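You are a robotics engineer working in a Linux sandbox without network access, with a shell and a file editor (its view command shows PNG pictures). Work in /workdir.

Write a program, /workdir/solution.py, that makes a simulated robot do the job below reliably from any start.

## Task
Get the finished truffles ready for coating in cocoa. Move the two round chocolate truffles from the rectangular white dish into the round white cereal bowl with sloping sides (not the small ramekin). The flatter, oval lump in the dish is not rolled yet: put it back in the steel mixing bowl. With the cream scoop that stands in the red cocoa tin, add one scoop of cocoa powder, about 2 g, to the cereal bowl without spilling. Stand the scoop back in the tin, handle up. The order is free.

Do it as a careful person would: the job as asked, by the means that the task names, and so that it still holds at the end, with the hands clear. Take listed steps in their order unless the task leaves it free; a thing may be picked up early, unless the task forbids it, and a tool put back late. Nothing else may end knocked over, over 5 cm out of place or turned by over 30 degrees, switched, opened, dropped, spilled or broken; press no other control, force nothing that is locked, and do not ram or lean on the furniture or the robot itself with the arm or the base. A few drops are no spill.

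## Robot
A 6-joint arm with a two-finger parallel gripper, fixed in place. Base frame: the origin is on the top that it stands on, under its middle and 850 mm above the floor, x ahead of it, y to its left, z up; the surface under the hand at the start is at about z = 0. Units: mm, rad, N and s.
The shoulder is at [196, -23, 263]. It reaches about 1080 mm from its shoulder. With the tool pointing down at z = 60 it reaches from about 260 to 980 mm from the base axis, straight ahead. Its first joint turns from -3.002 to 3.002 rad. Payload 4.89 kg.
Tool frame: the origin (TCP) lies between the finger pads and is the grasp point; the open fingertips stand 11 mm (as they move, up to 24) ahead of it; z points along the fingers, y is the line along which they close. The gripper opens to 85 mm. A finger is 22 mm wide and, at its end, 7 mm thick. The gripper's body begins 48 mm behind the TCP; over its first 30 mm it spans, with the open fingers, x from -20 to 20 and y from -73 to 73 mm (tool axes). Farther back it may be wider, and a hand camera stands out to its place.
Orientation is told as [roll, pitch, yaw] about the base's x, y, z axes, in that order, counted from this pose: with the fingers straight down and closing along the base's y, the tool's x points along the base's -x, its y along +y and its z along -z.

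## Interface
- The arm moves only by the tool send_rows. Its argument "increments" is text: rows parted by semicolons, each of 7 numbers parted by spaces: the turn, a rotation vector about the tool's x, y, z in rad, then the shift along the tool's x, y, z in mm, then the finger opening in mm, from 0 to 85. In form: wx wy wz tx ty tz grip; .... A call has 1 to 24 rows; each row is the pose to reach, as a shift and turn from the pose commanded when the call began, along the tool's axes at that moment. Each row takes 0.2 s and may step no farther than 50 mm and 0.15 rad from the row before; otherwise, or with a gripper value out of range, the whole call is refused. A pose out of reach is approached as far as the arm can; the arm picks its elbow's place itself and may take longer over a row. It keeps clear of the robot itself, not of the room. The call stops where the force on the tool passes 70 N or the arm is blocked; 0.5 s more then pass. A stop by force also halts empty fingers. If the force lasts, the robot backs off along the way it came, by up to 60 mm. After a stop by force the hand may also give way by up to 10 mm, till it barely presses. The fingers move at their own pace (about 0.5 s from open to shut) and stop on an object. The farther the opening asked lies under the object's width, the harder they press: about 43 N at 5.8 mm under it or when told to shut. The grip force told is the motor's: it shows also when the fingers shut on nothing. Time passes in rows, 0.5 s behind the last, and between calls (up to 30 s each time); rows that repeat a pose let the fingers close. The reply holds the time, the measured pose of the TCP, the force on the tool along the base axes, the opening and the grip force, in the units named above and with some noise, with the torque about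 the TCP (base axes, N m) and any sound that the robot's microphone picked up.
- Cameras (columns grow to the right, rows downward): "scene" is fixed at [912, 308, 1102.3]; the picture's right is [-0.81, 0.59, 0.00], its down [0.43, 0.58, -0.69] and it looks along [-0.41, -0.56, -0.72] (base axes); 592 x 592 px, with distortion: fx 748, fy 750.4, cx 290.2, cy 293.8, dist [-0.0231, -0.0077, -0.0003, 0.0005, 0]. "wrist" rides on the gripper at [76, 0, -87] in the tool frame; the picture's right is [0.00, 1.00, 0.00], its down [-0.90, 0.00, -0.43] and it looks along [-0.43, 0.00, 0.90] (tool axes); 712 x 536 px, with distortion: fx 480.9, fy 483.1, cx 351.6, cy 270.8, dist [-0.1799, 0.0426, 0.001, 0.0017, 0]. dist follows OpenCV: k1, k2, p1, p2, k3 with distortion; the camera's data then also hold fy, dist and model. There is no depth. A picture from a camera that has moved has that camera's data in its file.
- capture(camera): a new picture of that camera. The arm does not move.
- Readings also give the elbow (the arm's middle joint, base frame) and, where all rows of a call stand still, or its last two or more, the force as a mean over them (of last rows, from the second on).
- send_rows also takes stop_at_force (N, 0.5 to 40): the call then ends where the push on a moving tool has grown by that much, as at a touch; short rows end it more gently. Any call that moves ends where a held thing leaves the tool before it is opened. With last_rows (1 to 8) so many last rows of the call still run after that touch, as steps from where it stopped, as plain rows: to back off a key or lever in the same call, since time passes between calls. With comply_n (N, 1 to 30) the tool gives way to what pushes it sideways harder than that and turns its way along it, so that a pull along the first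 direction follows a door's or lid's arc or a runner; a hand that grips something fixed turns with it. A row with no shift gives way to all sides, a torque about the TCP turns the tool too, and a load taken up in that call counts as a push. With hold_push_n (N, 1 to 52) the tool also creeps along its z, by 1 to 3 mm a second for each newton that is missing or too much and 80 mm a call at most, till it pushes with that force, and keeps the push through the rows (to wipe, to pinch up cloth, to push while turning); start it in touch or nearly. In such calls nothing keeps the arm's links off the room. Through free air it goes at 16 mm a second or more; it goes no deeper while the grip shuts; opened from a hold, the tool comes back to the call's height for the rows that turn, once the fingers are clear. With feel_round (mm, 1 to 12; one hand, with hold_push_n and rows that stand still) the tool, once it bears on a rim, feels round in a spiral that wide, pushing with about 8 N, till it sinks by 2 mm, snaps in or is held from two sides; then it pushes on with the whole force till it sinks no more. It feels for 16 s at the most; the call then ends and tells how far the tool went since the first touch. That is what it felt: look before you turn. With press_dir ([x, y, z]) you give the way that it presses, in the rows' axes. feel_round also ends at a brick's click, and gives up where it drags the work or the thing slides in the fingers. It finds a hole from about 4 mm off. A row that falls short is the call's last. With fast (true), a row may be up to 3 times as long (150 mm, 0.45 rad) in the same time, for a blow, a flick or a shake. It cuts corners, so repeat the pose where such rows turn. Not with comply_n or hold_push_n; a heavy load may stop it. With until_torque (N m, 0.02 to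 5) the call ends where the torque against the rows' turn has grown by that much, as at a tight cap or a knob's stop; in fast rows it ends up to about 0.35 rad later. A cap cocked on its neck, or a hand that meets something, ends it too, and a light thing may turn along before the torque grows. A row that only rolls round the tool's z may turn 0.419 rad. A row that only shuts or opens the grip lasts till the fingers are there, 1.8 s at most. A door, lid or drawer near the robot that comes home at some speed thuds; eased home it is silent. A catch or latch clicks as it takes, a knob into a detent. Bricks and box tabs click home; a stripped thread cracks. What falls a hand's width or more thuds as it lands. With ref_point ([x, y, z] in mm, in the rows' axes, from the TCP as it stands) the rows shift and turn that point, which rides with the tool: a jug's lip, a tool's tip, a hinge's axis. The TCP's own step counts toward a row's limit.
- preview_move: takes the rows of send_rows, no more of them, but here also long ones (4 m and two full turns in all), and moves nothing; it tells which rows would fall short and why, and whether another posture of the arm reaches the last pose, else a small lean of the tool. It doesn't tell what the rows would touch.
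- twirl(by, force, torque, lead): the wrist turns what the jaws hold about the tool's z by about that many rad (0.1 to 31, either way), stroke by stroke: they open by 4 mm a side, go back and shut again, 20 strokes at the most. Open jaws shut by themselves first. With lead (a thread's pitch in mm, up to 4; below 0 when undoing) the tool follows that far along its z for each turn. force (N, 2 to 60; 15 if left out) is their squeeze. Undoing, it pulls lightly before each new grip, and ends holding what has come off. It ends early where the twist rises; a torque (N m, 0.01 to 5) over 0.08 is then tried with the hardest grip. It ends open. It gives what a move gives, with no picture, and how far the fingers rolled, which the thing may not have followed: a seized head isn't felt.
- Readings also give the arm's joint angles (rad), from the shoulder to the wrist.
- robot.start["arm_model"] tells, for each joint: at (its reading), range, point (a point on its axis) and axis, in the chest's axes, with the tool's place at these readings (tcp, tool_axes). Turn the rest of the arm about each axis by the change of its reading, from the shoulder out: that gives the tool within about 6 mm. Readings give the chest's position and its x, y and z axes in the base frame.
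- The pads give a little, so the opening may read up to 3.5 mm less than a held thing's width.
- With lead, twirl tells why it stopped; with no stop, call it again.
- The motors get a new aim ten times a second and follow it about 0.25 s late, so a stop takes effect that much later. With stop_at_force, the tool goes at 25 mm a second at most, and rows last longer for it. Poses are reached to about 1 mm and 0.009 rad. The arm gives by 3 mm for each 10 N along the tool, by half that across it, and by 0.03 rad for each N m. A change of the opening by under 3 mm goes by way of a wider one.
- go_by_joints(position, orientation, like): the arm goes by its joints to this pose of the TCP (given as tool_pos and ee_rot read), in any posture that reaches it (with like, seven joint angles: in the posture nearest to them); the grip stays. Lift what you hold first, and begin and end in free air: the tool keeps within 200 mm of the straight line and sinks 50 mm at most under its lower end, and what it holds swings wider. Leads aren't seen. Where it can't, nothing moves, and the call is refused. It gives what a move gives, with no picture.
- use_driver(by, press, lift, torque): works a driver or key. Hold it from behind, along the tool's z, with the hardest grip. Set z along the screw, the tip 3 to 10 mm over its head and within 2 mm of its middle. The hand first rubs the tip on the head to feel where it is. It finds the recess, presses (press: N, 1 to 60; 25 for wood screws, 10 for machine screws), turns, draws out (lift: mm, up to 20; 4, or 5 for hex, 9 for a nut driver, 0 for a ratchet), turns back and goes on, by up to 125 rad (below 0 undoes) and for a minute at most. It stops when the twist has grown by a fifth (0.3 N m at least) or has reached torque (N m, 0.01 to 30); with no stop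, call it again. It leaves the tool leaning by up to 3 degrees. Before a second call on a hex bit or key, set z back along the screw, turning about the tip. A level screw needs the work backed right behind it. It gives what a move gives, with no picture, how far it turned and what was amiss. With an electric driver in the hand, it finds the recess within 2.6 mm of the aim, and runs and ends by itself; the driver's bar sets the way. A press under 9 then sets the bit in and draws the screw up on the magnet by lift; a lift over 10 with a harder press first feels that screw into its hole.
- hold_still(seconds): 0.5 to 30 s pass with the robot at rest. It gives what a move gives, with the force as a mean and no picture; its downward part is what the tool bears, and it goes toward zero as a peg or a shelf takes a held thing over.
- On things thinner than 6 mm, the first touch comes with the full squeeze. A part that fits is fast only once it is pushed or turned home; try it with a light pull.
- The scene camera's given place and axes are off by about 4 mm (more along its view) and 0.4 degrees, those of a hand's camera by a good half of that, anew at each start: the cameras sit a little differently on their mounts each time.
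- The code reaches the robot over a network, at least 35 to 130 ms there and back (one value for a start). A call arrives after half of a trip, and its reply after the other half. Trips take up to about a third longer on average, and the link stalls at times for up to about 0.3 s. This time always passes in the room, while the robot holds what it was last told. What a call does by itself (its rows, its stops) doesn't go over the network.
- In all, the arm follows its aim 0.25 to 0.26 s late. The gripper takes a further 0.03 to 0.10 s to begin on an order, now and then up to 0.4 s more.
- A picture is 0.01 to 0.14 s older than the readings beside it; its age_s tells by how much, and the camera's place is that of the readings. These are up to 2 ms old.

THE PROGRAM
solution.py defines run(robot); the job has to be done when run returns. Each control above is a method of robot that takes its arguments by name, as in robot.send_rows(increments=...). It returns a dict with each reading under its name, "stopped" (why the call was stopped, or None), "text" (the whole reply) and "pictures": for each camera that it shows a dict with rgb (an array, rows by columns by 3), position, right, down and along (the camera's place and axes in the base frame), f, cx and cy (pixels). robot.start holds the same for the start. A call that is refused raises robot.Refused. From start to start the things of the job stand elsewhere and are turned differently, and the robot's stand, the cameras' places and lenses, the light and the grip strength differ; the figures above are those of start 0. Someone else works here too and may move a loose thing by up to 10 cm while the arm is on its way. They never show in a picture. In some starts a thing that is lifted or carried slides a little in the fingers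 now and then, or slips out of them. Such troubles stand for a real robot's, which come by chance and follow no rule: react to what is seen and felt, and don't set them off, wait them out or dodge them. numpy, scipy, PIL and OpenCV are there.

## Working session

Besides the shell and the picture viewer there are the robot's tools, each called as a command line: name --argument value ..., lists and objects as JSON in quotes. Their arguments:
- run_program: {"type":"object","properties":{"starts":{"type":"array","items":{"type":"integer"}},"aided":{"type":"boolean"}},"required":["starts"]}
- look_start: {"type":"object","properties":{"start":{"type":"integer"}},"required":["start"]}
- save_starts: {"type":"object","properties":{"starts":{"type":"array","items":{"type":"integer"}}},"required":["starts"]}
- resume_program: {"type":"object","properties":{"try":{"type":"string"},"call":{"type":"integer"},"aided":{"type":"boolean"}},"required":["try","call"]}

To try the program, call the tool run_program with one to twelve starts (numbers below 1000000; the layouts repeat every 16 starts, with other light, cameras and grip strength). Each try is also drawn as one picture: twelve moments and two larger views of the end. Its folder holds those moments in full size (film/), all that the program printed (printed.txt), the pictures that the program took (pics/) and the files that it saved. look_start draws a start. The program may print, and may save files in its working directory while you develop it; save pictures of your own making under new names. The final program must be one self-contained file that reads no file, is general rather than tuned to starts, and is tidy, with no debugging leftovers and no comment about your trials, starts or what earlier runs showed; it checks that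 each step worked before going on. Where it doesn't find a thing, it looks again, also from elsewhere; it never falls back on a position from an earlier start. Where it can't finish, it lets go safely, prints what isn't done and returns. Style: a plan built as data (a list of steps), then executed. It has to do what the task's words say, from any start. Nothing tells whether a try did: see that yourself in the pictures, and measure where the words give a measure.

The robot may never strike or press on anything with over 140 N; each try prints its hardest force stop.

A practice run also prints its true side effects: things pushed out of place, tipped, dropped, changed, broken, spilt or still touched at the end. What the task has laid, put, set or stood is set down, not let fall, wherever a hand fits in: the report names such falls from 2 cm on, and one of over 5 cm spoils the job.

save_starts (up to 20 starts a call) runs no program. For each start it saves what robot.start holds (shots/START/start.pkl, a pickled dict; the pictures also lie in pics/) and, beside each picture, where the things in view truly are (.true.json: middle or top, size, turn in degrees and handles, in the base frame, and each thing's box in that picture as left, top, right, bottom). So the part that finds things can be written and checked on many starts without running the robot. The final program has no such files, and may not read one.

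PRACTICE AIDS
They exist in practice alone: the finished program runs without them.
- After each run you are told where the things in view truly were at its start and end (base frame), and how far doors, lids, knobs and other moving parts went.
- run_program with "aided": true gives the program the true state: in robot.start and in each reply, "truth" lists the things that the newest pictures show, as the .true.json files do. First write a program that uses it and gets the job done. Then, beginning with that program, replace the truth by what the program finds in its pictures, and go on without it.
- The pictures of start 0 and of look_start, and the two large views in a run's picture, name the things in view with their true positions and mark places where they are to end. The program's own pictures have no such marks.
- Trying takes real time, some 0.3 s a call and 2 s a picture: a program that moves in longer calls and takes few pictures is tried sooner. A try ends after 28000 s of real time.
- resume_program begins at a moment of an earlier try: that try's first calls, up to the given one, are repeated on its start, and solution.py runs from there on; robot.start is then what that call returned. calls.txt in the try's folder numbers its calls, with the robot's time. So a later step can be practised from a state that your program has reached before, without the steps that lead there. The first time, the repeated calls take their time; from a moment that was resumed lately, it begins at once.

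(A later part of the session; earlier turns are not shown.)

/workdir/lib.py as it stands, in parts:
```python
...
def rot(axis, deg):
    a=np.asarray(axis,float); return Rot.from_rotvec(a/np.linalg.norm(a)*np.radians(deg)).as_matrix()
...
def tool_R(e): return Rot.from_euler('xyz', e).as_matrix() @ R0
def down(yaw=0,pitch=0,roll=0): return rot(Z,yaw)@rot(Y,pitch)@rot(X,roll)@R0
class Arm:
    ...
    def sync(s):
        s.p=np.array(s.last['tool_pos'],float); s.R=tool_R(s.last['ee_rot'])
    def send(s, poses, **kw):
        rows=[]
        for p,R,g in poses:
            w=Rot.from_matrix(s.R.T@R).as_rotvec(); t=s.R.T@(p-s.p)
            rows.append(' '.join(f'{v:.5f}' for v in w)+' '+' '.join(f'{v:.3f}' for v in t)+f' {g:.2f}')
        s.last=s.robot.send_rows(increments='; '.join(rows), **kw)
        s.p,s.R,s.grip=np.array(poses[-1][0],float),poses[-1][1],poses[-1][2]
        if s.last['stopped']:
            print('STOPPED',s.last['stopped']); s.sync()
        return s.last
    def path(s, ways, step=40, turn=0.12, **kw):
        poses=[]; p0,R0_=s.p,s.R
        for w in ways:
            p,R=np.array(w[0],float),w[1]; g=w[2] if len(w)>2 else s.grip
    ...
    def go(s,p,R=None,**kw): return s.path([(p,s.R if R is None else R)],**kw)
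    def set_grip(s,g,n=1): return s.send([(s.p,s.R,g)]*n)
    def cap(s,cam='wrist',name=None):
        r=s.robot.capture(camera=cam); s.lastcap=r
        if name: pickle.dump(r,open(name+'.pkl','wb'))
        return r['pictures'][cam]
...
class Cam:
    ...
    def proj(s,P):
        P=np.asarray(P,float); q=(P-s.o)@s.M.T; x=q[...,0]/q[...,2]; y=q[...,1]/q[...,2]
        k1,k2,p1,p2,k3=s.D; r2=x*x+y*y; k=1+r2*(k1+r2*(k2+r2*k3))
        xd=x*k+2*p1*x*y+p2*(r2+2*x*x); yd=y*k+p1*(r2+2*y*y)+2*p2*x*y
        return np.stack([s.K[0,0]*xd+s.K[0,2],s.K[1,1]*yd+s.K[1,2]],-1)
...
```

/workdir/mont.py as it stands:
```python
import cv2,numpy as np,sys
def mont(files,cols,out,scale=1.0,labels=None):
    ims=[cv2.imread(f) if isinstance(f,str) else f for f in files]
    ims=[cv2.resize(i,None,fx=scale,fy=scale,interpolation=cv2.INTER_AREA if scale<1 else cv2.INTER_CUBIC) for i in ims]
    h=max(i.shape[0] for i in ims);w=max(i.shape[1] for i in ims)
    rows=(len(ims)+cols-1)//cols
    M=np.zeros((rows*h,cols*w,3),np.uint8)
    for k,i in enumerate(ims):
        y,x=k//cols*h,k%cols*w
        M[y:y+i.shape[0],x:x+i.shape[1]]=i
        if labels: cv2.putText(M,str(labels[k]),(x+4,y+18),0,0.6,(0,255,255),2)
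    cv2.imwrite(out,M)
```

run_program --starts '[0]' --aided true

```text
start 0: the program ran to its end; ended at 62 s after 71 calls; force stops 0; side effects: cocoa scoop is still touched; picture: runs/003_start0/film.png
truly, at the start (base frame, mm): chocolate truffle middle [688.0, -537.0, 20.0]; cereal bowl middle [636.0, -379.0, 34.0], turned 5.0 degrees; chocolate truffle middle [683.0, -587.0, 21.0]; truffle mix lump middle [633.0, -636.0, 16.0]; steel mixing bowl middle [248.0, -574.0, 55.0], turned 81.0 degrees; cream scoop middle [507.0, -150.0, 96.0], turned 180.0 degrees; red cocoa tin middle [530.0, -150.0, 74.0], turned -90.0 degrees; chocolate truffle mix middle [246.0, -572.0, 17.0]; food processor bowl middle [333.0, -261.0, 73.0], turned -155.0 degrees; wooden spatula middle [367.0, -249.0, 85.0], turned 10.0 degrees
truly, at the end (base frame, mm): chocolate truffle middle [688.0, -537.0, 20.0]; cereal bowl middle [636.0, -379.0, 34.0], turned 5.0 degrees; chocolate truffle middle [683.0, -587.0, 21.0]; steel mixing bowl middle [248.0, -574.0, 55.0], turned 81.0 degrees; cream scoop middle [646.0, -378.0, 189.0], turned 0.0 degrees; red cocoa tin middle [530.0, -150.0, 74.0], turned -90.0 degrees; cocoa tin top [530.0, -150.0, 4.0], turned -90.0 degrees; white ceramic dish middle [637.0, -624.0, 26.0], turned -91.0 degrees; wooden spatula middle [367.0, -249.0, 85.0], turned 10.0 degrees; food processor bowl middle [333.0, -261.0, 73.0], turned -155.0 degrees
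([530.0, -150.0, 74.0], -90.0, 0)]
t=17.8 p=[490.1, -150.2, 221.3] e=[-0.002, 0.002, -3.14] F=[-1.0, -0.3, 0.8] w=38.5 gf=42.9 [([507.0, -150.0, 141.0], -179.0, 75), ([530.0, -150.0, 74.0], -90.0, 0)]
t=20.4 p=[491.1, -149.7, 255.6] e=[-0.002, 0.002, -3.14] F=[0.4, -0.1, -0.1] w=38.5 gf=43.0 [([508.0, -149.0, 176.0], -179.0, 75), ([530.0, -150.0, 74.0], -90.0, 0)]
t=22.9 p=[490.7, -150.8, 295.3] e=[-0.002, 0.002, -3.14] F=[0.8, 0.7, -0.3] w=38.5 gf=42.6 [([508.0, -150.0, 215.0], -179.0, 75), ([530.0, -150.0, 74.0], -90.0, 0)]
t=25.5 p=[490.3, -150.0, 336.2] e=[-0.002, 0.002, -3.14] F=[-0.1, -0.2, 0.0] w=38.5 gf=42.9 [([507.0, -150.0, 256.0], -179.0, 75), ([530.0, -150.0, 74.0], -90.0, 0)]
t=28.1 p=[442.8, -149.8, 311.2] e=[0.003, 0.344, -3.137] F=[0.1, -0.1, -0.8] w=38.5 gf=43.7 [([485.0, -150.0, 242.0], -180.0, 55), ([530.0, -150.0, 74.0], -90.0, 0)]
t=30.7 p=[405.2, -151.0, 270.6] e=[0.004, 0.7, -3.138] F=[0.2, -0.7, 0.2] w=38.5 gf=43.4 [([470.0, -151.0, 220.0], -180.0, 35), ([530.0, -150.0, 74.0], -90.0, 0)]
t=33.0 p=[395.5, -150.9, 253.2] e=[0.0, 0.829, 3.14] F=[-0.1, 0.7, -0.7] w=38.5 gf=42.5 [([466.0, -151.0, 212.0], -180.0, 27), ([530.0, -150.0, 74.0], -90.0, 0)]
t=40.8 p=[533.7, -378.5, 248.5] e=[0.002, 0.313, -3.14] F=[0.4, -0.1, 0.5] w=38.5 gf=42.7 [([574.0, -378.0, 177.0], -180.0, 57), ([530.0, -150.0, 74.0], -90.0, 0)]
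t=44.1 p=[583.5, -379.4, 271.1] e=[0.0, -0.037, 3.142] F=[-1.0, -0.8, -1.3] w=38.5 gf=42.6 [([597.0, -379.0, 190.0], -179.0, 77), ([530.0, -150.0, 74.0], -90.0, 0)]
t=47.3 p=[610.8, -379.5, 276.1] e=[-0.004, -0.215, 3.142] F=[-0.1, -0.2, 0.5] w=38.5 gf=43.1 [([610.0, -379.0, 194.0], -172.0, 87), ([530.0, -150.0, 74.0], -90.0, 0)]
t=50.6 p=[637.3, -378.5, 275.9] e=[0.002, -0.386, 3.14] F=[0.5, -0.3, -1.0] w=38.5 gf=43.0 [([622.0, -379.0, 195.0], -1.0, 97), ([530.0, -150.0, 74.0], -90.0, 0)]
t=53.9 p=[663.8, -379.1, 271.2] e=[0.0, -0.566, -3.14] F=[0.0, 0.2, -0.2] w=38.5 gf=43.2 [([635.0, -379.0, 195.0], 0.0, 107), ([530.0, -150.0, 74.0], -90.0, 0)]
t=57.2 p=[686.8, -378.4, 262.2] e=[0.005, -0.721, 3.142] F=[-0.7, 0.3, -0.2] w=38.5 gf=42.7 [([646.0, -379.0, 191.0], 0.0, 116), ([530.0, -150.0, 74.0], -90.0, 0)]
t=59.5 p=[686.8, -378.4, 262.2] e=[0.005, -0.721, 3.142] F=[0.0, -0.1, -0.6] w=38.5 gf=43.2 [([646.0, -379.0, 191.0], 0.0, 116), ([530.0, -150.0, 74.0], -90.0, 0)]
t=61.8 p=[686.7, -378.0, 260.4] e=[0.004, -0.724, 3.141] F=[0.4, 0.7, -0.7] w=38.5 gf=43.0 [([646.0, -378.0, 189.0], 0.0, 116), ([530.0, -150.0, 74.0], -90.0, 0)]
```

```bash
cd /workdir; cat >> mont.py <<'E'
import pickle
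def pk(run,name,cam='wrist'):
    import glob
    d=glob.glob(f'runs/{run:03d}_*')[0]
    return pickle.load(open(f'{d}/{name}.pkl','rb'))['pictures'][cam]
def bgr(d,g=1.0): return (255*(d['rgb'][...,::-1]/255.)**g).astype(np.uint8)
E
python3 -c "
from mont import *
n=['g0','g1','l0','l1','l2','l3','l4','t0','t1','t2','p0','p1','p2','p3','p4','p5','p6','p7']
mont([bgr(pk(3,k),0.7)[250:536,250:460] for k in n],6,'v/a.png',1.2,n)
"
```

```text
(no output)
```

View /workdir/v/a.png

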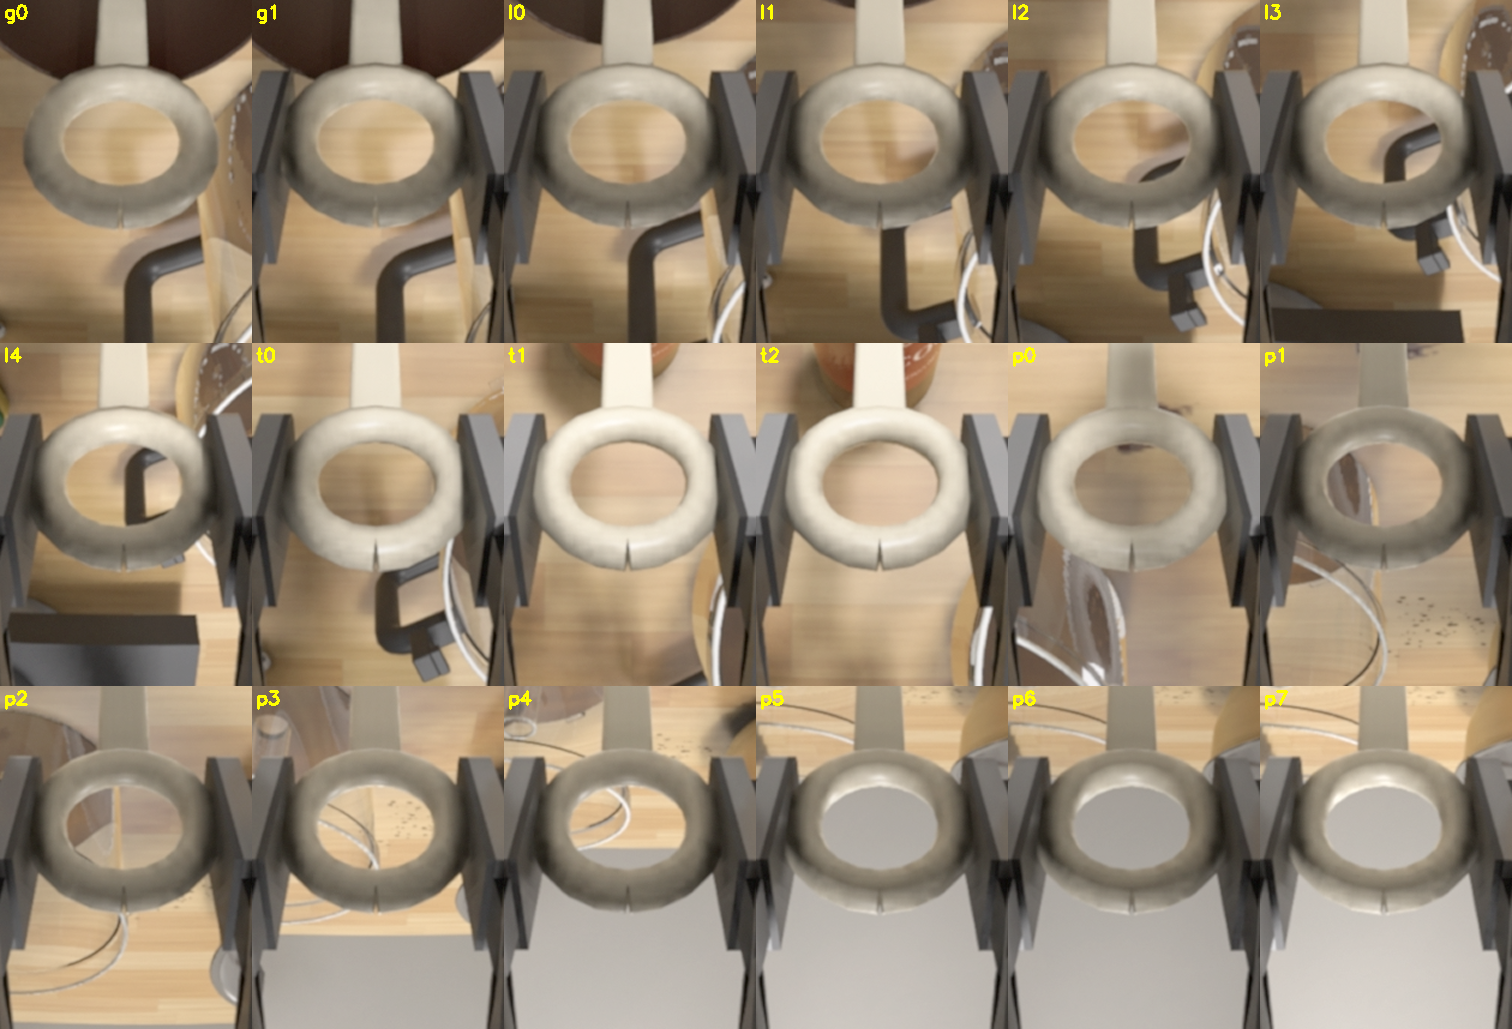

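```bash
cd /workdir; python3 -c "
from mont import *
n=['g0','g1','l0','l1','l2','l3','l4','t0','t1','t2','p0','p1','p2','p3','p4','p5','p6','p7']
mont([bgr(pk(3,k),0.8)[30:230,270:440] for k in n],6,'v/a.png',1.5,n)
"
```

```text
(no output)
```

View /workdir/v/a.png

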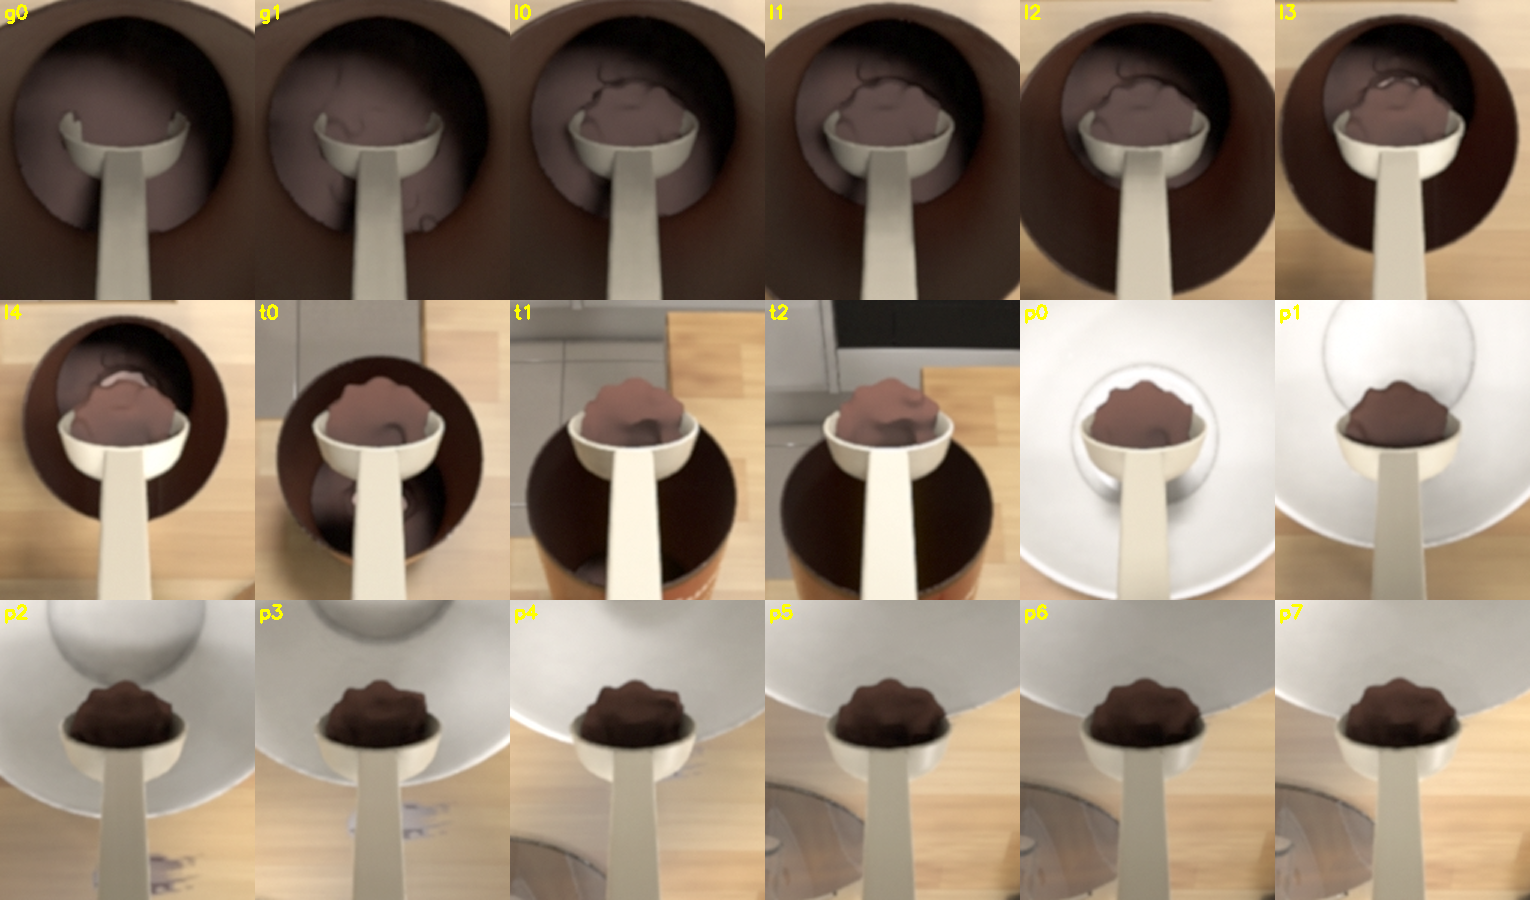

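```bash
cd /workdir; python3 -c "
from mont import *
from lib import *
n=['s0','s1','s2','ps0','ps1','ps2','ps4','ps7']
o=[]
for k in n:
    d=pk(3,k,'scene');c=Cam(d);u,v=c.proj([537,-150,186] if k[0]=='s' else [636,-379,140]).astype(int)
    o.append(bgr(d)[v-45:v+35,u-40:u+40])
mont(o,4,'v/a.png',4.5,n)
"
```

```text
(no output)
```

View /workdir/v/a.png

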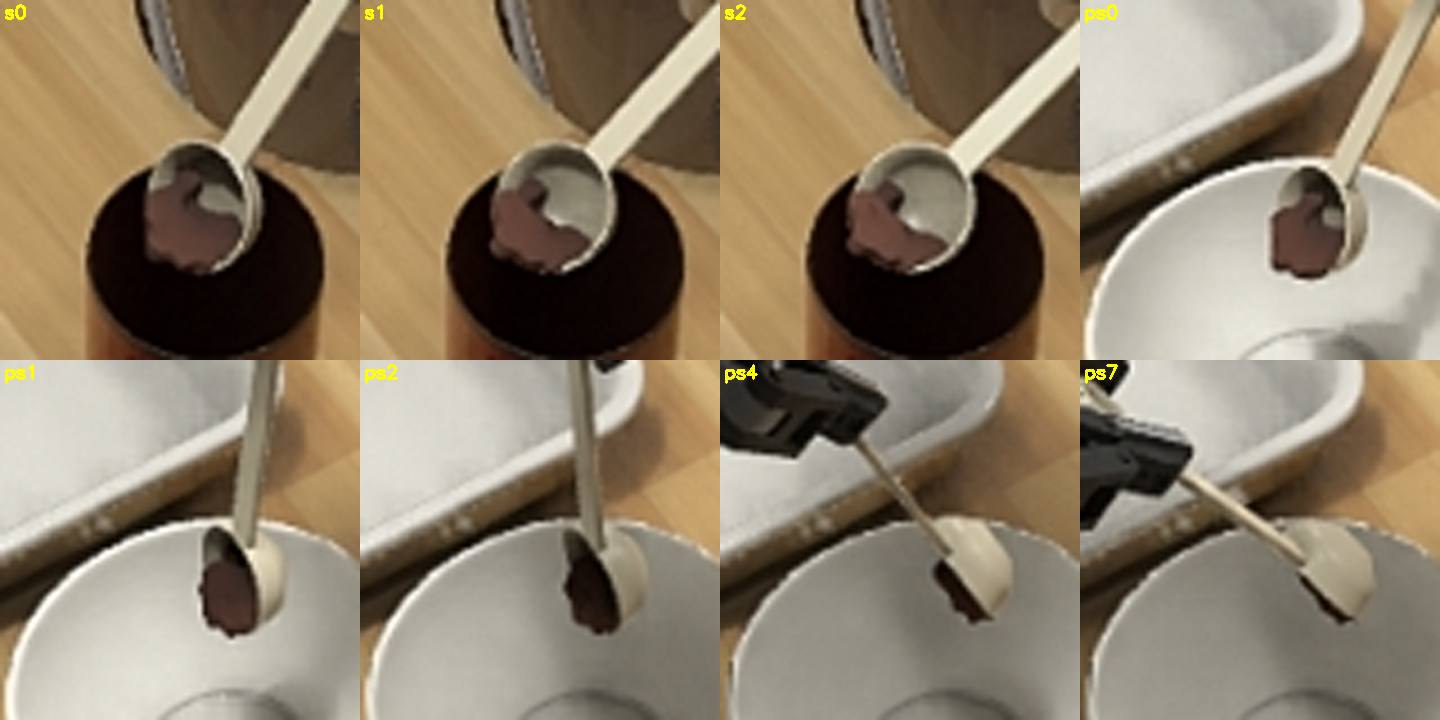

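View /workdir/runs/003_start0/film.png

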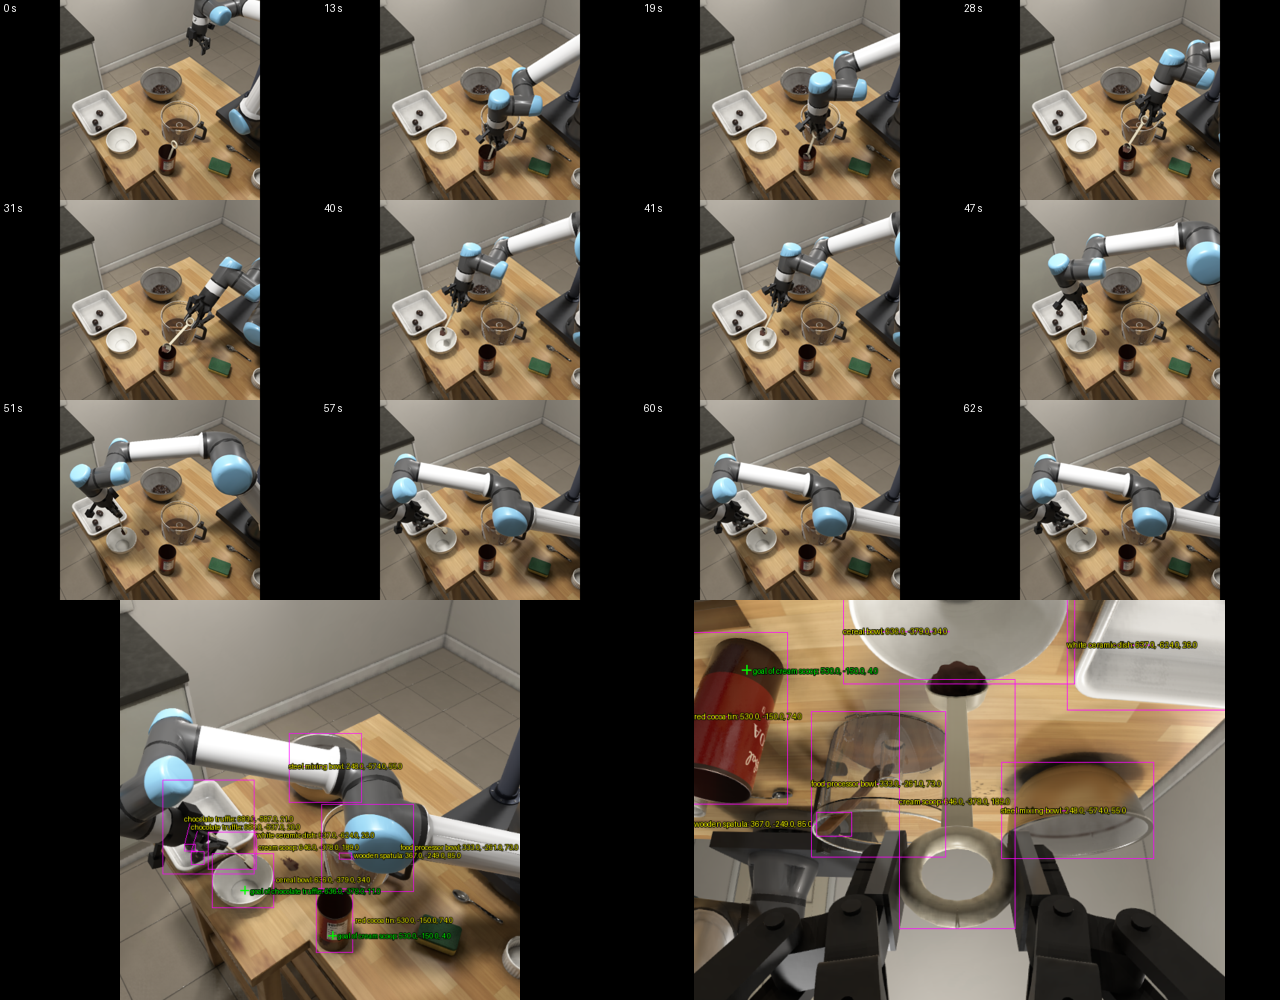

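```bash
cd /workdir; sed -n 18,40p runs/003_start0/calls.txt | tr '\n' ';'; cat > exp3.py <<'E'
def brief(r):
    return f"t={r['clock']} p={r['tool_pos']} e={r['ee_rot']} F={r['force']} w={r['width']} q={r['joint angles']} "+str([ (t['centre'],t['yaw'],t['tilt']) for t in r.get('truth',[]) if t['name'] in('cream scoop',)])+' '.join(l for l in r['text'].split('\n') if 'sound' in l or 'hear' in l or 'short' in l)
def run(robot):
    a=Arm(robot)
    a.go([a.p[0],a.p[1],380])
    a.go([490,-150,380],down(-90)); R=down(180)
    a.go([491,-150,260],R); a.set_grip(60,2)
    a.go([491,-150,176]); a.set_grip(60,2)
    r=a.set_grip(0,1); r=a.set_grip(0,3)
    r=a.go([491,-150,176+170],step=8); a.set_grip(0,2); a.cap('wrist','l')
    cup=np.array([537,-150,26+170.]); off=a.p-cup; R1=a.R
    def pose(c,head,tilt):
        Q=rot(Z,head)@rot(Y,tilt-75); return (np.array(c,float)+Q@off,Q@R1)
    a.path([pose(cup,0,t) for t in (70,65,60)])
    c2=np.array([636,-379,196.])
    a.path([pose(cup+(c2-cup)*f,-110*f,60) for f in np.linspace(0,1,24)[1:]])
    c2[2]=90; a.path([pose(c2,-110,75)],step=15); a.set_grip(0,2)
    for k in range(2): print(robot.hold_still(seconds=30)['text'])
    prev=75
    for k,ang in enumerate([110,120,130,140,150]):
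        r=a.path([pose(c2,-110,t) for t in np.linspace(prev,ang,7)[1:]]); prev=ang; r=a.set_grip(0,4); a.cap('wrist',f'p{k}'); a.cap('scene',f'ps{k}'); print(brief(r))
    a.path([pose(c2,-110,t) for t in np.linspace(prev,75,12)[1:]]);a.set_grip(0,2)
    for k in range(2): print(robot.hold_still(seconds=30)['text'])
    a.cap('wrist','e0')
    a.go(a.p+[0,0,60]); a.set_grip(0,2);a.cap('wrist','e1');a.cap('scene','e2')
E
cat lib.py exp3.py > solution.py
```

```text
18 20.4 s send_rows;19 20.4 s capture;20 22.0 s send_rows;21 22.9 s send_rows;22 23.0 s capture;23 24.6 s send_rows;24 25.5 s send_rows;25 25.6 s capture;26 27.1 s send_rows;27 28.1 s send_rows;28 28.1 s capture;29 28.2 s capture;30 29.8 s send_rows;31 30.7 s send_rows;32 30.8 s capture;33 30.8 s capture;34 32.0 s send_rows;35 33.0 s send_rows;36 33.0 s capture;37 33.1 s capture;38 36.2 s send_rows;39 37.6 s send_rows;40 39.5 s send_rows;
```

run_program --starts '[0]' --aided true

```text
start 0: the program ran to its end; ended at 170 s after 46 calls; force stops 0; side effects: cocoa scoop is still touched; picture: runs/004_start0/film.png
truly, at the start (base frame, mm): chocolate truffle middle [688.0, -537.0, 20.0]; cereal bowl middle [636.0, -379.0, 34.0], turned 5.0 degrees; chocolate truffle middle [683.0, -587.0, 21.0]; truffle mix lump middle [633.0, -636.0, 16.0]; steel mixing bowl middle [248.0, -574.0, 55.0], turned 81.0 degrees; cream scoop middle [507.0, -150.0, 96.0], turned 180.0 degrees; red cocoa tin middle [530.0, -150.0, 74.0], turned -90.0 degrees; chocolate truffle mix middle [246.0, -572.0, 17.0]; food processor bowl middle [333.0, -261.0, 73.0], turned -155.0 degrees; wooden spatula middle [367.0, -249.0, 85.0], turned 10.0 degrees
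truly, at the end (base frame, mm): chocolate truffle middle [688.0, -537.0, 20.0]; cereal bowl middle [636.0, -379.0, 34.0], turned 5.0 degrees; chocolate truffle middle [683.0, -587.0, 21.0]; truffle mix lump middle [633.0, -636.0, 16.0]; steel mixing bowl middle [248.0, -574.0, 55.0], turned 81.0 degrees; cream scoop middle [478.0, -168.0, 175.0], turned 149.0 degrees; red cocoa tin middle [526.0, -145.0, 74.0], turned -99.0 degrees; wooden spatula middle [367.0, -249.0, 85.0], turned 10.0 degrees; food processor bowl middle [333.0, -261.0, 73.0], turned -155.0 degrees; sponge middle [330.0, 0.0, 16.0]; teaspoon middle [190.0, 0.0, 7.0], turned -75.0 degrees; ramekin middle [220.0, 160.0, 23.0], turned -90.0 degrees
clock: 56.1
tool_pos: [527.8, -197.7, 238.9]
ee_rot: [-0.007, 0.003, 2.553]
force: [0.0, 0.3, 0.1]
mean force: [0.06, -0.04, -0.12]
wrist_torque: [-0.02, 0.01, 0.03]
width: 38.2
gripper_force: 42.5
joint angles: [-0.67, 0.127, 0.0, 1.991, 2.122, 1.564, 3.058]
elbow: [109.8, -33.1, 684.1]
chest position: [-0.1, -0.1, 263.0]
chest axes: [[1.0, 0.0, 0.0], [0.0, 1.0, 0.0], [0.0, 0.0, 1.0]]
clock: 86.7
tool_pos: [527.8, -197.7, 238.9]
ee_rot: [-0.007, 0.003, 2.553]
force: [0.0, 0.4, -1.1]
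mean force: [-0.03, 0.0, -0.14]
wrist_torque: [-0.04, 0.0, -0.01]
width: 38.2
gripper_force: 42.9
joint angles: [-0.67, 0.127, 0.0, 1.991, 2.122, 1.564, 3.058]
elbow: [109.8, -33.1, 684.1]
chest position: [-0.1, -0.1, 263.0]
chest axes: [[1.0, 0.0, 0.0], [0.0, 1.0, 0.0], [0.0, 0.0, 1.0]]
t=89.0 p=[545.8, -210.8, 244.2] e=[-0.014, -0.15, 2.564] F=[-0.2, 0.1, -1.2] w=38.2 q=[-0.665, 0.239, 0.0, 1.801, 1.89, 1.571, 3.056] [([550.0, -212.0, 165.0], 154.0, 84)]
t=93.0 p=[568.7, -226.2, 247.1] e=[-0.019, -0.325, 2.573] F=[-0.1, 0.7, 0.2] w=38.2 q=[-0.658, 0.387, 0.0, 1.571, 1.634, 1.58, 3.058] [([561.0, -219.0, 168.0], -46.0, 94)]
t=96.5 p=[591.4, -241.5, 243.4] e=[-0.03, -0.501, 2.585] F=[0.1, 0.0, -0.3] w=38.2 q=[-0.651, 0.557, 0.0, 1.326, 1.381, 1.587, 3.058] [([573.0, -227.0, 168.0], -38.0, 104)]
t=100.1 p=[613.2, -256.8, 234.2] e=[-0.042, -0.674, 2.599] F=[0.5, 1.0, -1.0] w=38.2 q=[-0.646, 0.744, 0.0, 1.059, 1.129, 1.595, 3.06] [([584.0, -235.0, 163.0], -36.0, 114)]
t=103.1 p=[612.8, -257.6, 234.0] e=[-0.042, -0.674, 2.599] F=[-0.2, -0.1, 0.5] w=38.2 q=[-0.648, 0.744, 0.0, 1.059, 1.129, 1.595, 3.06] [([583.0, -236.0, 163.0], -36.0, 114)]
clock: 137.6
tool_pos: [458.4, -156.9, 182.1]
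ee_rot: [-0.033, 0.635, 2.559]
force: [-0.4, -0.4, -0.5]
mean force: [-0.13, -0.19, -0.14]
wrist_torque: [0.0, 0.03, -0.02]
width: 38.2
gripper_force: 42.8
joint angles: [-0.785, 0.086, 0.0, 2.702, 3.407, 1.417, 2.978]
elbow: [91.3, -24.2, 688.4]
chest position: [-0.1, -0.1, 263.0]
chest axes: [[1.0, 0.0, 0.0], [0.0, 1.0, 0.0], [0.0, 0.0, 1.0]]
clock: 168.2
tool_pos: [458.4, -156.9, 182.1]
ee_rot: [-0.033, 0.635, 2.559]
force: [0.0, 0.2, -0.4]
mean force: [-0.14, -0.19, -0.18]
wrist_torque: [-0.03, 0.02, -0.01]
width: 38.2
gripper_force: 43.2
joint angles: [-0.785, 0.086, 0.0, 2.702, 3.407, 1.417, 2.978]
elbow: [91.3, -24.2, 688.4]
chest position: [-0.1, -0.1, 263.0]
chest axes: [[1.0, 0.0, 0.0], [0.0, 1.0, 0.0], [0.0, 0.0, 1.0]]
```

```bash
cd /workdir
cat >> lib.py <<'E'
class Kin:
    def __init__(s,start):
        m=start['arm_model']; keep=[i for i,a in enumerate(m['axis']) if np.linalg.norm(a)>0.5]
        s.keep=keep; c=np.array(start['chest position'],float)
        s.at=np.array(m['at'])[keep]; s.range=np.array(m['range'])[keep]
        s.point=np.array(m['point'])[keep]+c; s.axis=np.array(m['axis'],float)[keep]; s.axis/=np.linalg.norm(s.axis,axis=1)[:,None]
        s.tcp=np.array(m['tcp'])+c; s.R=np.array(m['tool_axes'],float).T
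    def fk(s,q):
        R=np.eye(3);t=np.zeros(3);P=[];A=[]
        for p,a,d in zip(s.point,s.axis,q-s.at):
            P.append(R@p+t);A.append(R@a)
            Q=cv2.Rodrigues(a*d)[0]; t=R@(p-Q@p)+t; R=R@Q
        return R@s.tcp+t,R@s.R,np.array(P),np.array(A)
    def ik(s,p,R,q):
        q=np.array(q,float)
        for _ in range(40):
            x,Q,P,A=s.fk(q); e=np.r_[(p-x)/300,cv2.Rodrigues(R@Q.T)[0].ravel()]
            if np.linalg.norm(e)<1e-3: return q
            J=np.vstack([np.cross(A,x-P).T/300,A.T]); d=J.T@np.linalg.solve(J@J.T+1e-4*np.eye(6),e)
            q+=d*min(1,0.3/np.abs(d).max())
        return None
E
python3 - <<'E'
from lib import *
st=pickle.load(open('shots/0/start.pkl','rb'));K=Kin(st)
q=K.at
for y in np.linspace(0,-180,10): q=K.ik(np.array([491,-150,346.]),down(y),q)
print(q.round(2)); q0=q
cup=np.array([537,-150,196.]); off=np.array([491,-150,346])-cup; R1=down(180)
def pose(c,head,tilt):
    Q=rot(Z,head)@rot(Y,tilt-75); return (np.array(c,float)+Q@off,Q@R1)
for b in ([636,-379,90],[686,-288,90],[571,-263,90],[684,-234,90]):
  for head in (30,45,60,75,90,120,150,180,210,240,270):
    q=q0
    for f in np.linspace(0,1,20): q=K.ik(*pose(cup+(np.array(b)-cup)*f,head*f,75),q)
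    best=None
    for t in range(75,171,5):
        q2=K.ik(*pose(b,head,t),q)
        if q2 is None or (q2<K.range[:,0]).any() or (q2>K.range[:,1]).any() or np.abs(q2-q).max()>0.5: break
        q=q2;best=t
    print(b,head,best,q.round(2),K.fk(q)[2][3:,2].round())
E
```

```text
[-0.63 -0.1   1.92  1.82  1.57  2.51]
[636, -379, 90] 30 135 [-0.41  1.28  0.27  0.74  2.34  2.55] [398. 398. 276.]
[636, -379, 90] 45 155 [-0.29  1.37  0.33  0.49  2.62  2.83] [297. 297. 186.]
[636, -379, 90] 60 160 [-0.23  1.12  0.93  0.78  2.84  2.86] [266. 266. 161.]
[636, -379, 90] 75 155 [-0.22  0.87  1.62  2.26  2.96  1.8 ] [226. 226. 186.]
[636, -379, 90] 90 170 [-0.21  1.35  1.3   4.62  2.92 -0.39] [ 10.  10. 110.]
[636, -379, 90] 120 160 [-0.47  1.08  2.12  4.67  2.15  0.06] [ 71.  71. 161.]
[636, -379, 90] 150 150 [-1.07  0.9   2.41  4.58  1.04 -0.16] [141. 141. 210.]
[636, -379, 90] 180 160 [-1.43  1.04  2.14  4.21  0.17 -0.55] [ 85.  85. 161.]
[636, -379, 90] 210 160 [-1.39  0.82  1.56  1.07  0.35 -2.9 ] [267. 267. 161.]
[636, -379, 90] 240 160 [-1.24  1.3   0.56  0.41  0.73 -3.04] [269. 269. 161.]
[636, -379, 90] 270 125 [-1.    1.2   0.29  0.7   1.14 -2.75] [448. 448. 313.]
[686, -288, 90] 30 125 [-0.33  1.18  0.36  0.87  2.19  2.51] [439. 439. 313.]
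[686, -288, 90] 45 145 [-0.2   1.41  0.11  0.53  2.47  2.67] [351. 351. 233.]
[686, -288, 90] 60 160 [-0.11  1.31  0.53  0.48  2.72  2.95] [268. 268. 161.]
[686, -288, 90] 75 160 [-0.07  1.01  1.19  1.05  2.93  2.73] [261. 261. 161.]
[686, -288, 90] 90 155 [-0.07  0.94  1.72  3.04  2.95  1.19] [166. 166. 186.]
[686, -288, 90] 120 165 [-0.2   1.17  1.92  4.66  2.42  0.  ] [ 36.  36. 136.]
[686, -288, 90] 150 150 [-0.75  0.9   2.4   4.61  1.35 -0.06] [140. 140. 210.]
[686, -288, 90] 180 160 [-1.24  1.08  2.19  4.58  0.34 -0.25] [ 74.  74. 161.]
[686, -288, 90] 210 160 [-1.27  0.72  1.8   1.33  0.24 -2.77] [263. 263. 161.]
[686, -288, 90] 240 160 [-1.14  1.12  0.92  0.62  0.62 -3.02] [269. 269. 161.]
[686, -288, 90] 270 135 [-0.92  1.31  0.18  0.54  1.02 -2.78] [407. 407. 276.]
[571, -263, 90] 30 155 [-0.25  1.38  0.3   0.35  2.33  2.97] [300. 300. 186.]
[571, -263, 90] 45 160 [-0.16  1.2   0.76  0.54  2.51  3.02] [269. 269. 161.]
[571, -263, 90] 60 160 [-0.09  0.99  1.2   0.82  2.7   2.96] [268. 268. 161.]
[571, -263, 90] 75 160 [-0.04  0.81  1.6   1.22  2.9   2.78] [263. 263. 161.]
[571, -263, 90] 90 155 [-0.04  0.8   2.07  3.08  2.96  1.36] [183. 183. 186.]
[571, -263, 90] 120 155 [-0.22  1.01  2.35  4.68  2.38  0.19] [107. 107. 186.]
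[571, -263, 90] 150 140 [-1.    0.74  2.75  4.58  1.14 -0.21] [209. 209. 255.]
[571, -263, 90] 180 160 [-1.61  0.72  2.72  3.05  0.09 -1.96] [208. 208. 161.]
[571, -263, 90] 210 160 [-1.48  0.63  1.98  1.25  0.44 -2.95] [268. 268. 161.]
[571, -263, 90] 240 160 [-1.28  0.94  1.3   0.8   0.76 -3.05] [269. 269. 161.]
[571, -263, 90] 270 155 [-1.06  1.27  0.52  0.42  1.07 -3.04] [301. 301. 186.]
[684, -234, 90] 30 125 [-0.27  1.13  0.44  0.88  2.15  2.56] [441. 441. 313.]
[684, -234, 90] 45 145 [-0.14  1.42  0.08  0.47  2.42  2.72] [353. 353. 233.]
[684, -234, 90] 60 160 [-0.04  1.34  0.48  0.43  2.65  2.98] [268. 268. 161.]
[684, -234, 90] 75 160 [0.01 1.04 1.11 0.9  2.86 2.84] [265. 265. 161.]
[684, -234, 90] 90 155 [0.02 0.85 1.73 2.49 2.97 1.66] [213. 213. 186.]
[684, -234, 90] 120 165 [-0.07  1.17  1.9   4.64  2.55 -0.  ] [ 36.  36. 136.]
[684, -234, 90] 150 150 [-0.61  0.91  2.44  4.66  1.49 -0.02] [139. 139. 210.]
[684, -234, 90] 180 160 [-1.19  1.11  2.29  4.73  0.39 -0.21] [ 73.  73. 161.]
[684, -234, 90] 210 160 [-1.24  0.66  1.96  1.48  0.21 -2.72] [261. 261. 161.]
[684, -234, 90] 240 160 [-1.11  1.01  1.15  0.75  0.59 -3.01] [269. 269. 161.]
[684, -234, 90] 270 145 [-0.91  1.32  0.27  0.46  0.96 -2.88] [358. 358. 233.]
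```

```bash
cd /workdir; python3 - <<'E'
s=open('lib.py').read()
s=s.replace("""s.sync()
        return s.last""","""s.sync()
        else:
            e=np.linalg.norm(np.array(s.last['tool_pos'])-s.p); w=np.linalg.norm(Rot.from_matrix(tool_R(s.last['ee_rot']).T@s.R).as_rotvec())
            if e>12 or w>0.06: raise RuntimeError(f'short {e} {w} '+s.last['text'])
        return s.last""")
s+='''
def brief(r,names=('cream scoop',)):
    std=('clock','tool_pos','ee_rot','force','mean force','wrist_torque','width','gripper_force','joint','elbow','chest')
    return f"t={r['clock']} p={r['tool_pos']} F={r['force']} w={r['width']} gf={r['gripper_force']} "+str([ (t['centre'],t.get('yaw',''),t.get('tilt',t.get('top_z'))) for t in r.get('truth',[]) if t['name'] in names])+' '.join(l for l in r['text'].split('\\n') if not l.startswith(std))
'''
open('lib.py','w').write(s)
E
cat > exp3.py <<'E'
def run(robot):
    a=Arm(robot)
    a.go([a.p[0],a.p[1],380])
    a.go([490,-150,380],down(-90)); R=rot(Y,-15)@down(180); u=-R[:,2]
    ring=np.array([491.5,-150,171.5])
    a.go(ring+80*u,R); a.set_grip(60,2)
    a.go(ring+5*u); a.set_grip(60,2)
    r=a.set_grip(0,1); r=a.set_grip(0,3)
    r=a.go(a.p+[0,0,170],step=8); a.set_grip(0,2); a.cap('wrist','l')
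    cup=np.array([537,-150,26+170.]); off=a.p-cup; R1=a.R
    def pose(c,head,tilt):
        Q=rot(Z,head)@rot(Y,tilt-75); return (np.array(c,float)+Q@off,Q@R1)
    a.path([pose(cup,0,t) for t in (70,65,60)])
    c2=np.array([636,-379,196.]);H=55
    a.path([pose(cup+(c2-cup)*f,H*f,60) for f in np.linspace(0,1,24)[1:]])
    c2[2]=70; a.path([pose(c2,H,75)],step=15); a.set_grip(0,2)
    print(robot.preview_move(increments='0 0 0 0 0 -100 0; 0 0 0 0 0 -2000 0')['text'])
    prev=75
    for k,ang in enumerate([110,120,130,140,150,158]):
        r=a.path([pose(c2,H,t) for t in np.linspace(prev,ang,7)[1:]]); prev=ang; r=a.set_grip(0,4); a.cap('wrist',f'p{k}'); a.cap('scene',f'ps{k}'); print(brief(r))
    a.path([pose(c2,H,t) for t in np.linspace(prev,75,12)[1:]]);a.set_grip(0,2)
    a.cap('wrist','e0')
    a.go(a.p+[0,0,60]); a.set_grip(0,2);a.cap('wrist','e1');a.cap('scene','e2')
E
cat lib.py exp3.py > solution.py
```

```text
(no output)
```

run_program --starts '[0]' --aided true

```text
start 0: the program crashed; ended at 29 s after 16 calls; force stops 0; side effects: cocoa scoop is still touched; picture: runs/005_start0/film.png
truly, at the start (base frame, mm): chocolate truffle middle [688.0, -537.0, 20.0]; cereal bowl middle [636.0, -379.0, 34.0], turned 5.0 degrees; chocolate truffle middle [683.0, -587.0, 21.0]; truffle mix lump middle [633.0, -636.0, 16.0]; steel mixing bowl middle [248.0, -574.0, 55.0], turned 81.0 degrees; cream scoop middle [507.0, -150.0, 96.0], turned 180.0 degrees; red cocoa tin middle [530.0, -150.0, 74.0], turned -90.0 degrees; chocolate truffle mix middle [246.0, -572.0, 17.0]; food processor bowl middle [333.0, -261.0, 73.0], turned -155.0 degrees; wooden spatula middle [367.0, -249.0, 85.0], turned 10.0 degrees
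truly, at the end (base frame, mm): chocolate truffle middle [688.0, -537.0, 20.0]; cereal bowl middle [636.0, -379.0, 34.0], turned 5.0 degrees; chocolate truffle middle [683.0, -587.0, 21.0]; truffle mix lump middle [633.0, -636.0, 16.0]; steel mixing bowl middle [248.0, -574.0, 55.0], turned 81.0 degrees; cream scoop middle [618.0, -404.0, 140.0], turned -123.0 degrees; red cocoa tin middle [530.0, -150.0, 74.0], turned -90.0 degrees; cocoa tin top [530.0, -150.0, 4.0], turned -90.0 degrees; white ceramic dish middle [637.0, -624.0, 26.0], turned -91.0 degrees; wooden spatula middle [367.0, -249.0, 85.0], turned 10.0 degrees; food processor bowl middle [333.0, -261.0, 73.0], turned -155.0 degrees; chocolate truffle mix middle [246.0, -572.0, 17.0]
Traceback (most recent call last):
  File "solution.py", line 117, in run
    print(robot.preview_move(increments='0 0 0 0 0 -100 0; 0 0 0 0 0 -2000 0')['text'])
          ~~~~~~~~~~~~~~~~~~^^^^^^^^^^^^^^^^^^^^^^^^^^^^^^^^^^^^^^^^^^^^^^^^^^
Refused: -2000.0 is not a number from -1500 to 1500
```

```bash
cd /workdir; python3 -c "
from mont import *
from lib import *
n=['l','p0','p1','p2','p3','p4','p5','e0','e1']
o=[cv2.resize(bgr(pk(5,k),0.8)[30:270,235:475],(300,300)) for k in n]
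for k in ['ps0','ps2','ps3','ps4','ps5','e2']:
    d=pk(5,k,'scene');c=Cam(d);u,v=c.proj([636,-379,50]).astype(int)
    o.append(cv2.resize(bgr(d)[v-55:v+45,u-50:u+50],(300,300),interpolation=cv2.INTER_CUBIC));n.append(k)
mont(o,5,'v/a.png',1,n)
"
```

```text
Traceback (most recent call last):
  File "<string>", line 5, in <module>
    o=[cv2.resize(bgr(pk(5,k),0.8)[30:270,235:475],(300,300)) for k in n]
                      ~~^^^^^
  File "/workdir/mont.py", line 17, in pk
    return pickle.load(open(f'{d}/{name}.pkl','rb'))['pictures'][cam]
                       ~~~~^^^^^^^^^^^^^^^^^^^^^^^^
FileNotFoundError: [Errno 2] No such file or directory: 'runs/005_start0/p0.pkl'
```

View /workdir/v/a.png

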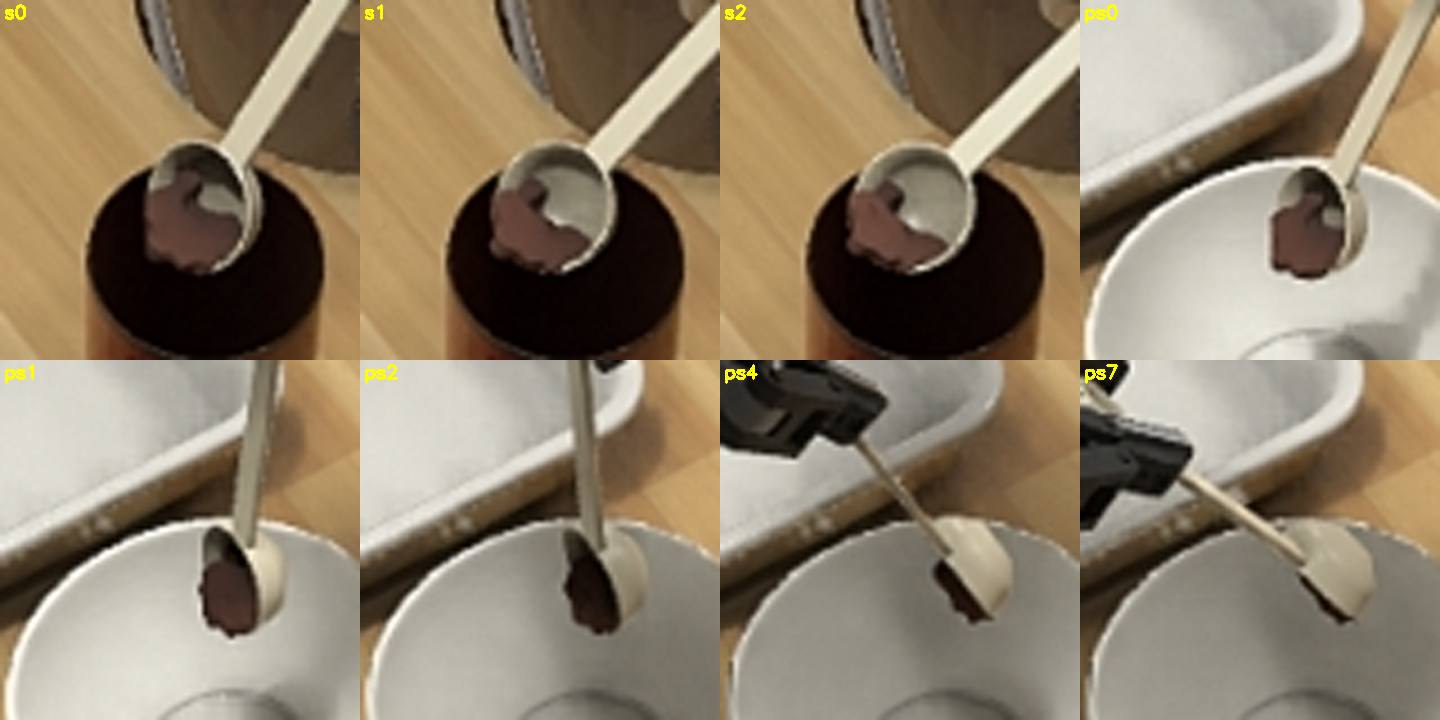

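```bash
cd /workdir; tail -3 runs/005_start0/calls.txt; cat > exp3.py <<'E'
def run(robot):
    a=Arm(robot); a.grip=0
    R1=rot(Y,-15)@down(180); u=-R1[:,2]
    off=np.array([491.5,-150,171.5])+5*u-np.array([537,-150,26.])
    def pose(c,head,tilt):
        Q=rot(Z,head)@rot(Y,tilt-75); return (np.array(c,float)+Q@off,Q@R1)
    c2=np.array([636,-379,70.]);H=55
    print(robot.preview_move(increments='0 0 0 0 0 -100 0; 0 0 0 0 0 -1400 0')['text'])
    prev=75
    for k,ang in enumerate([110,120,130,140,150,158]):
        r=a.path([pose(c2,H,t) for t in np.linspace(prev,ang,7)[1:]]); prev=ang; r=a.set_grip(0,4); a.cap('wrist',f'p{k}'); a.cap('scene',f'ps{k}'); print(brief(r))
    a.path([pose(c2,H,t) for t in np.linspace(prev,75,12)[1:]]);a.set_grip(0,2)
    a.cap('wrist','e0')
    a.go(a.p+[0,0,60]); a.set_grip(0,2);a.cap('wrist','e1');a.cap('scene','e2')
E
cat lib.py exp3.py > solution.py
```

```text
13 25.6 s send_rows
14 27.7 s send_rows
15 28.7 s send_rows
```

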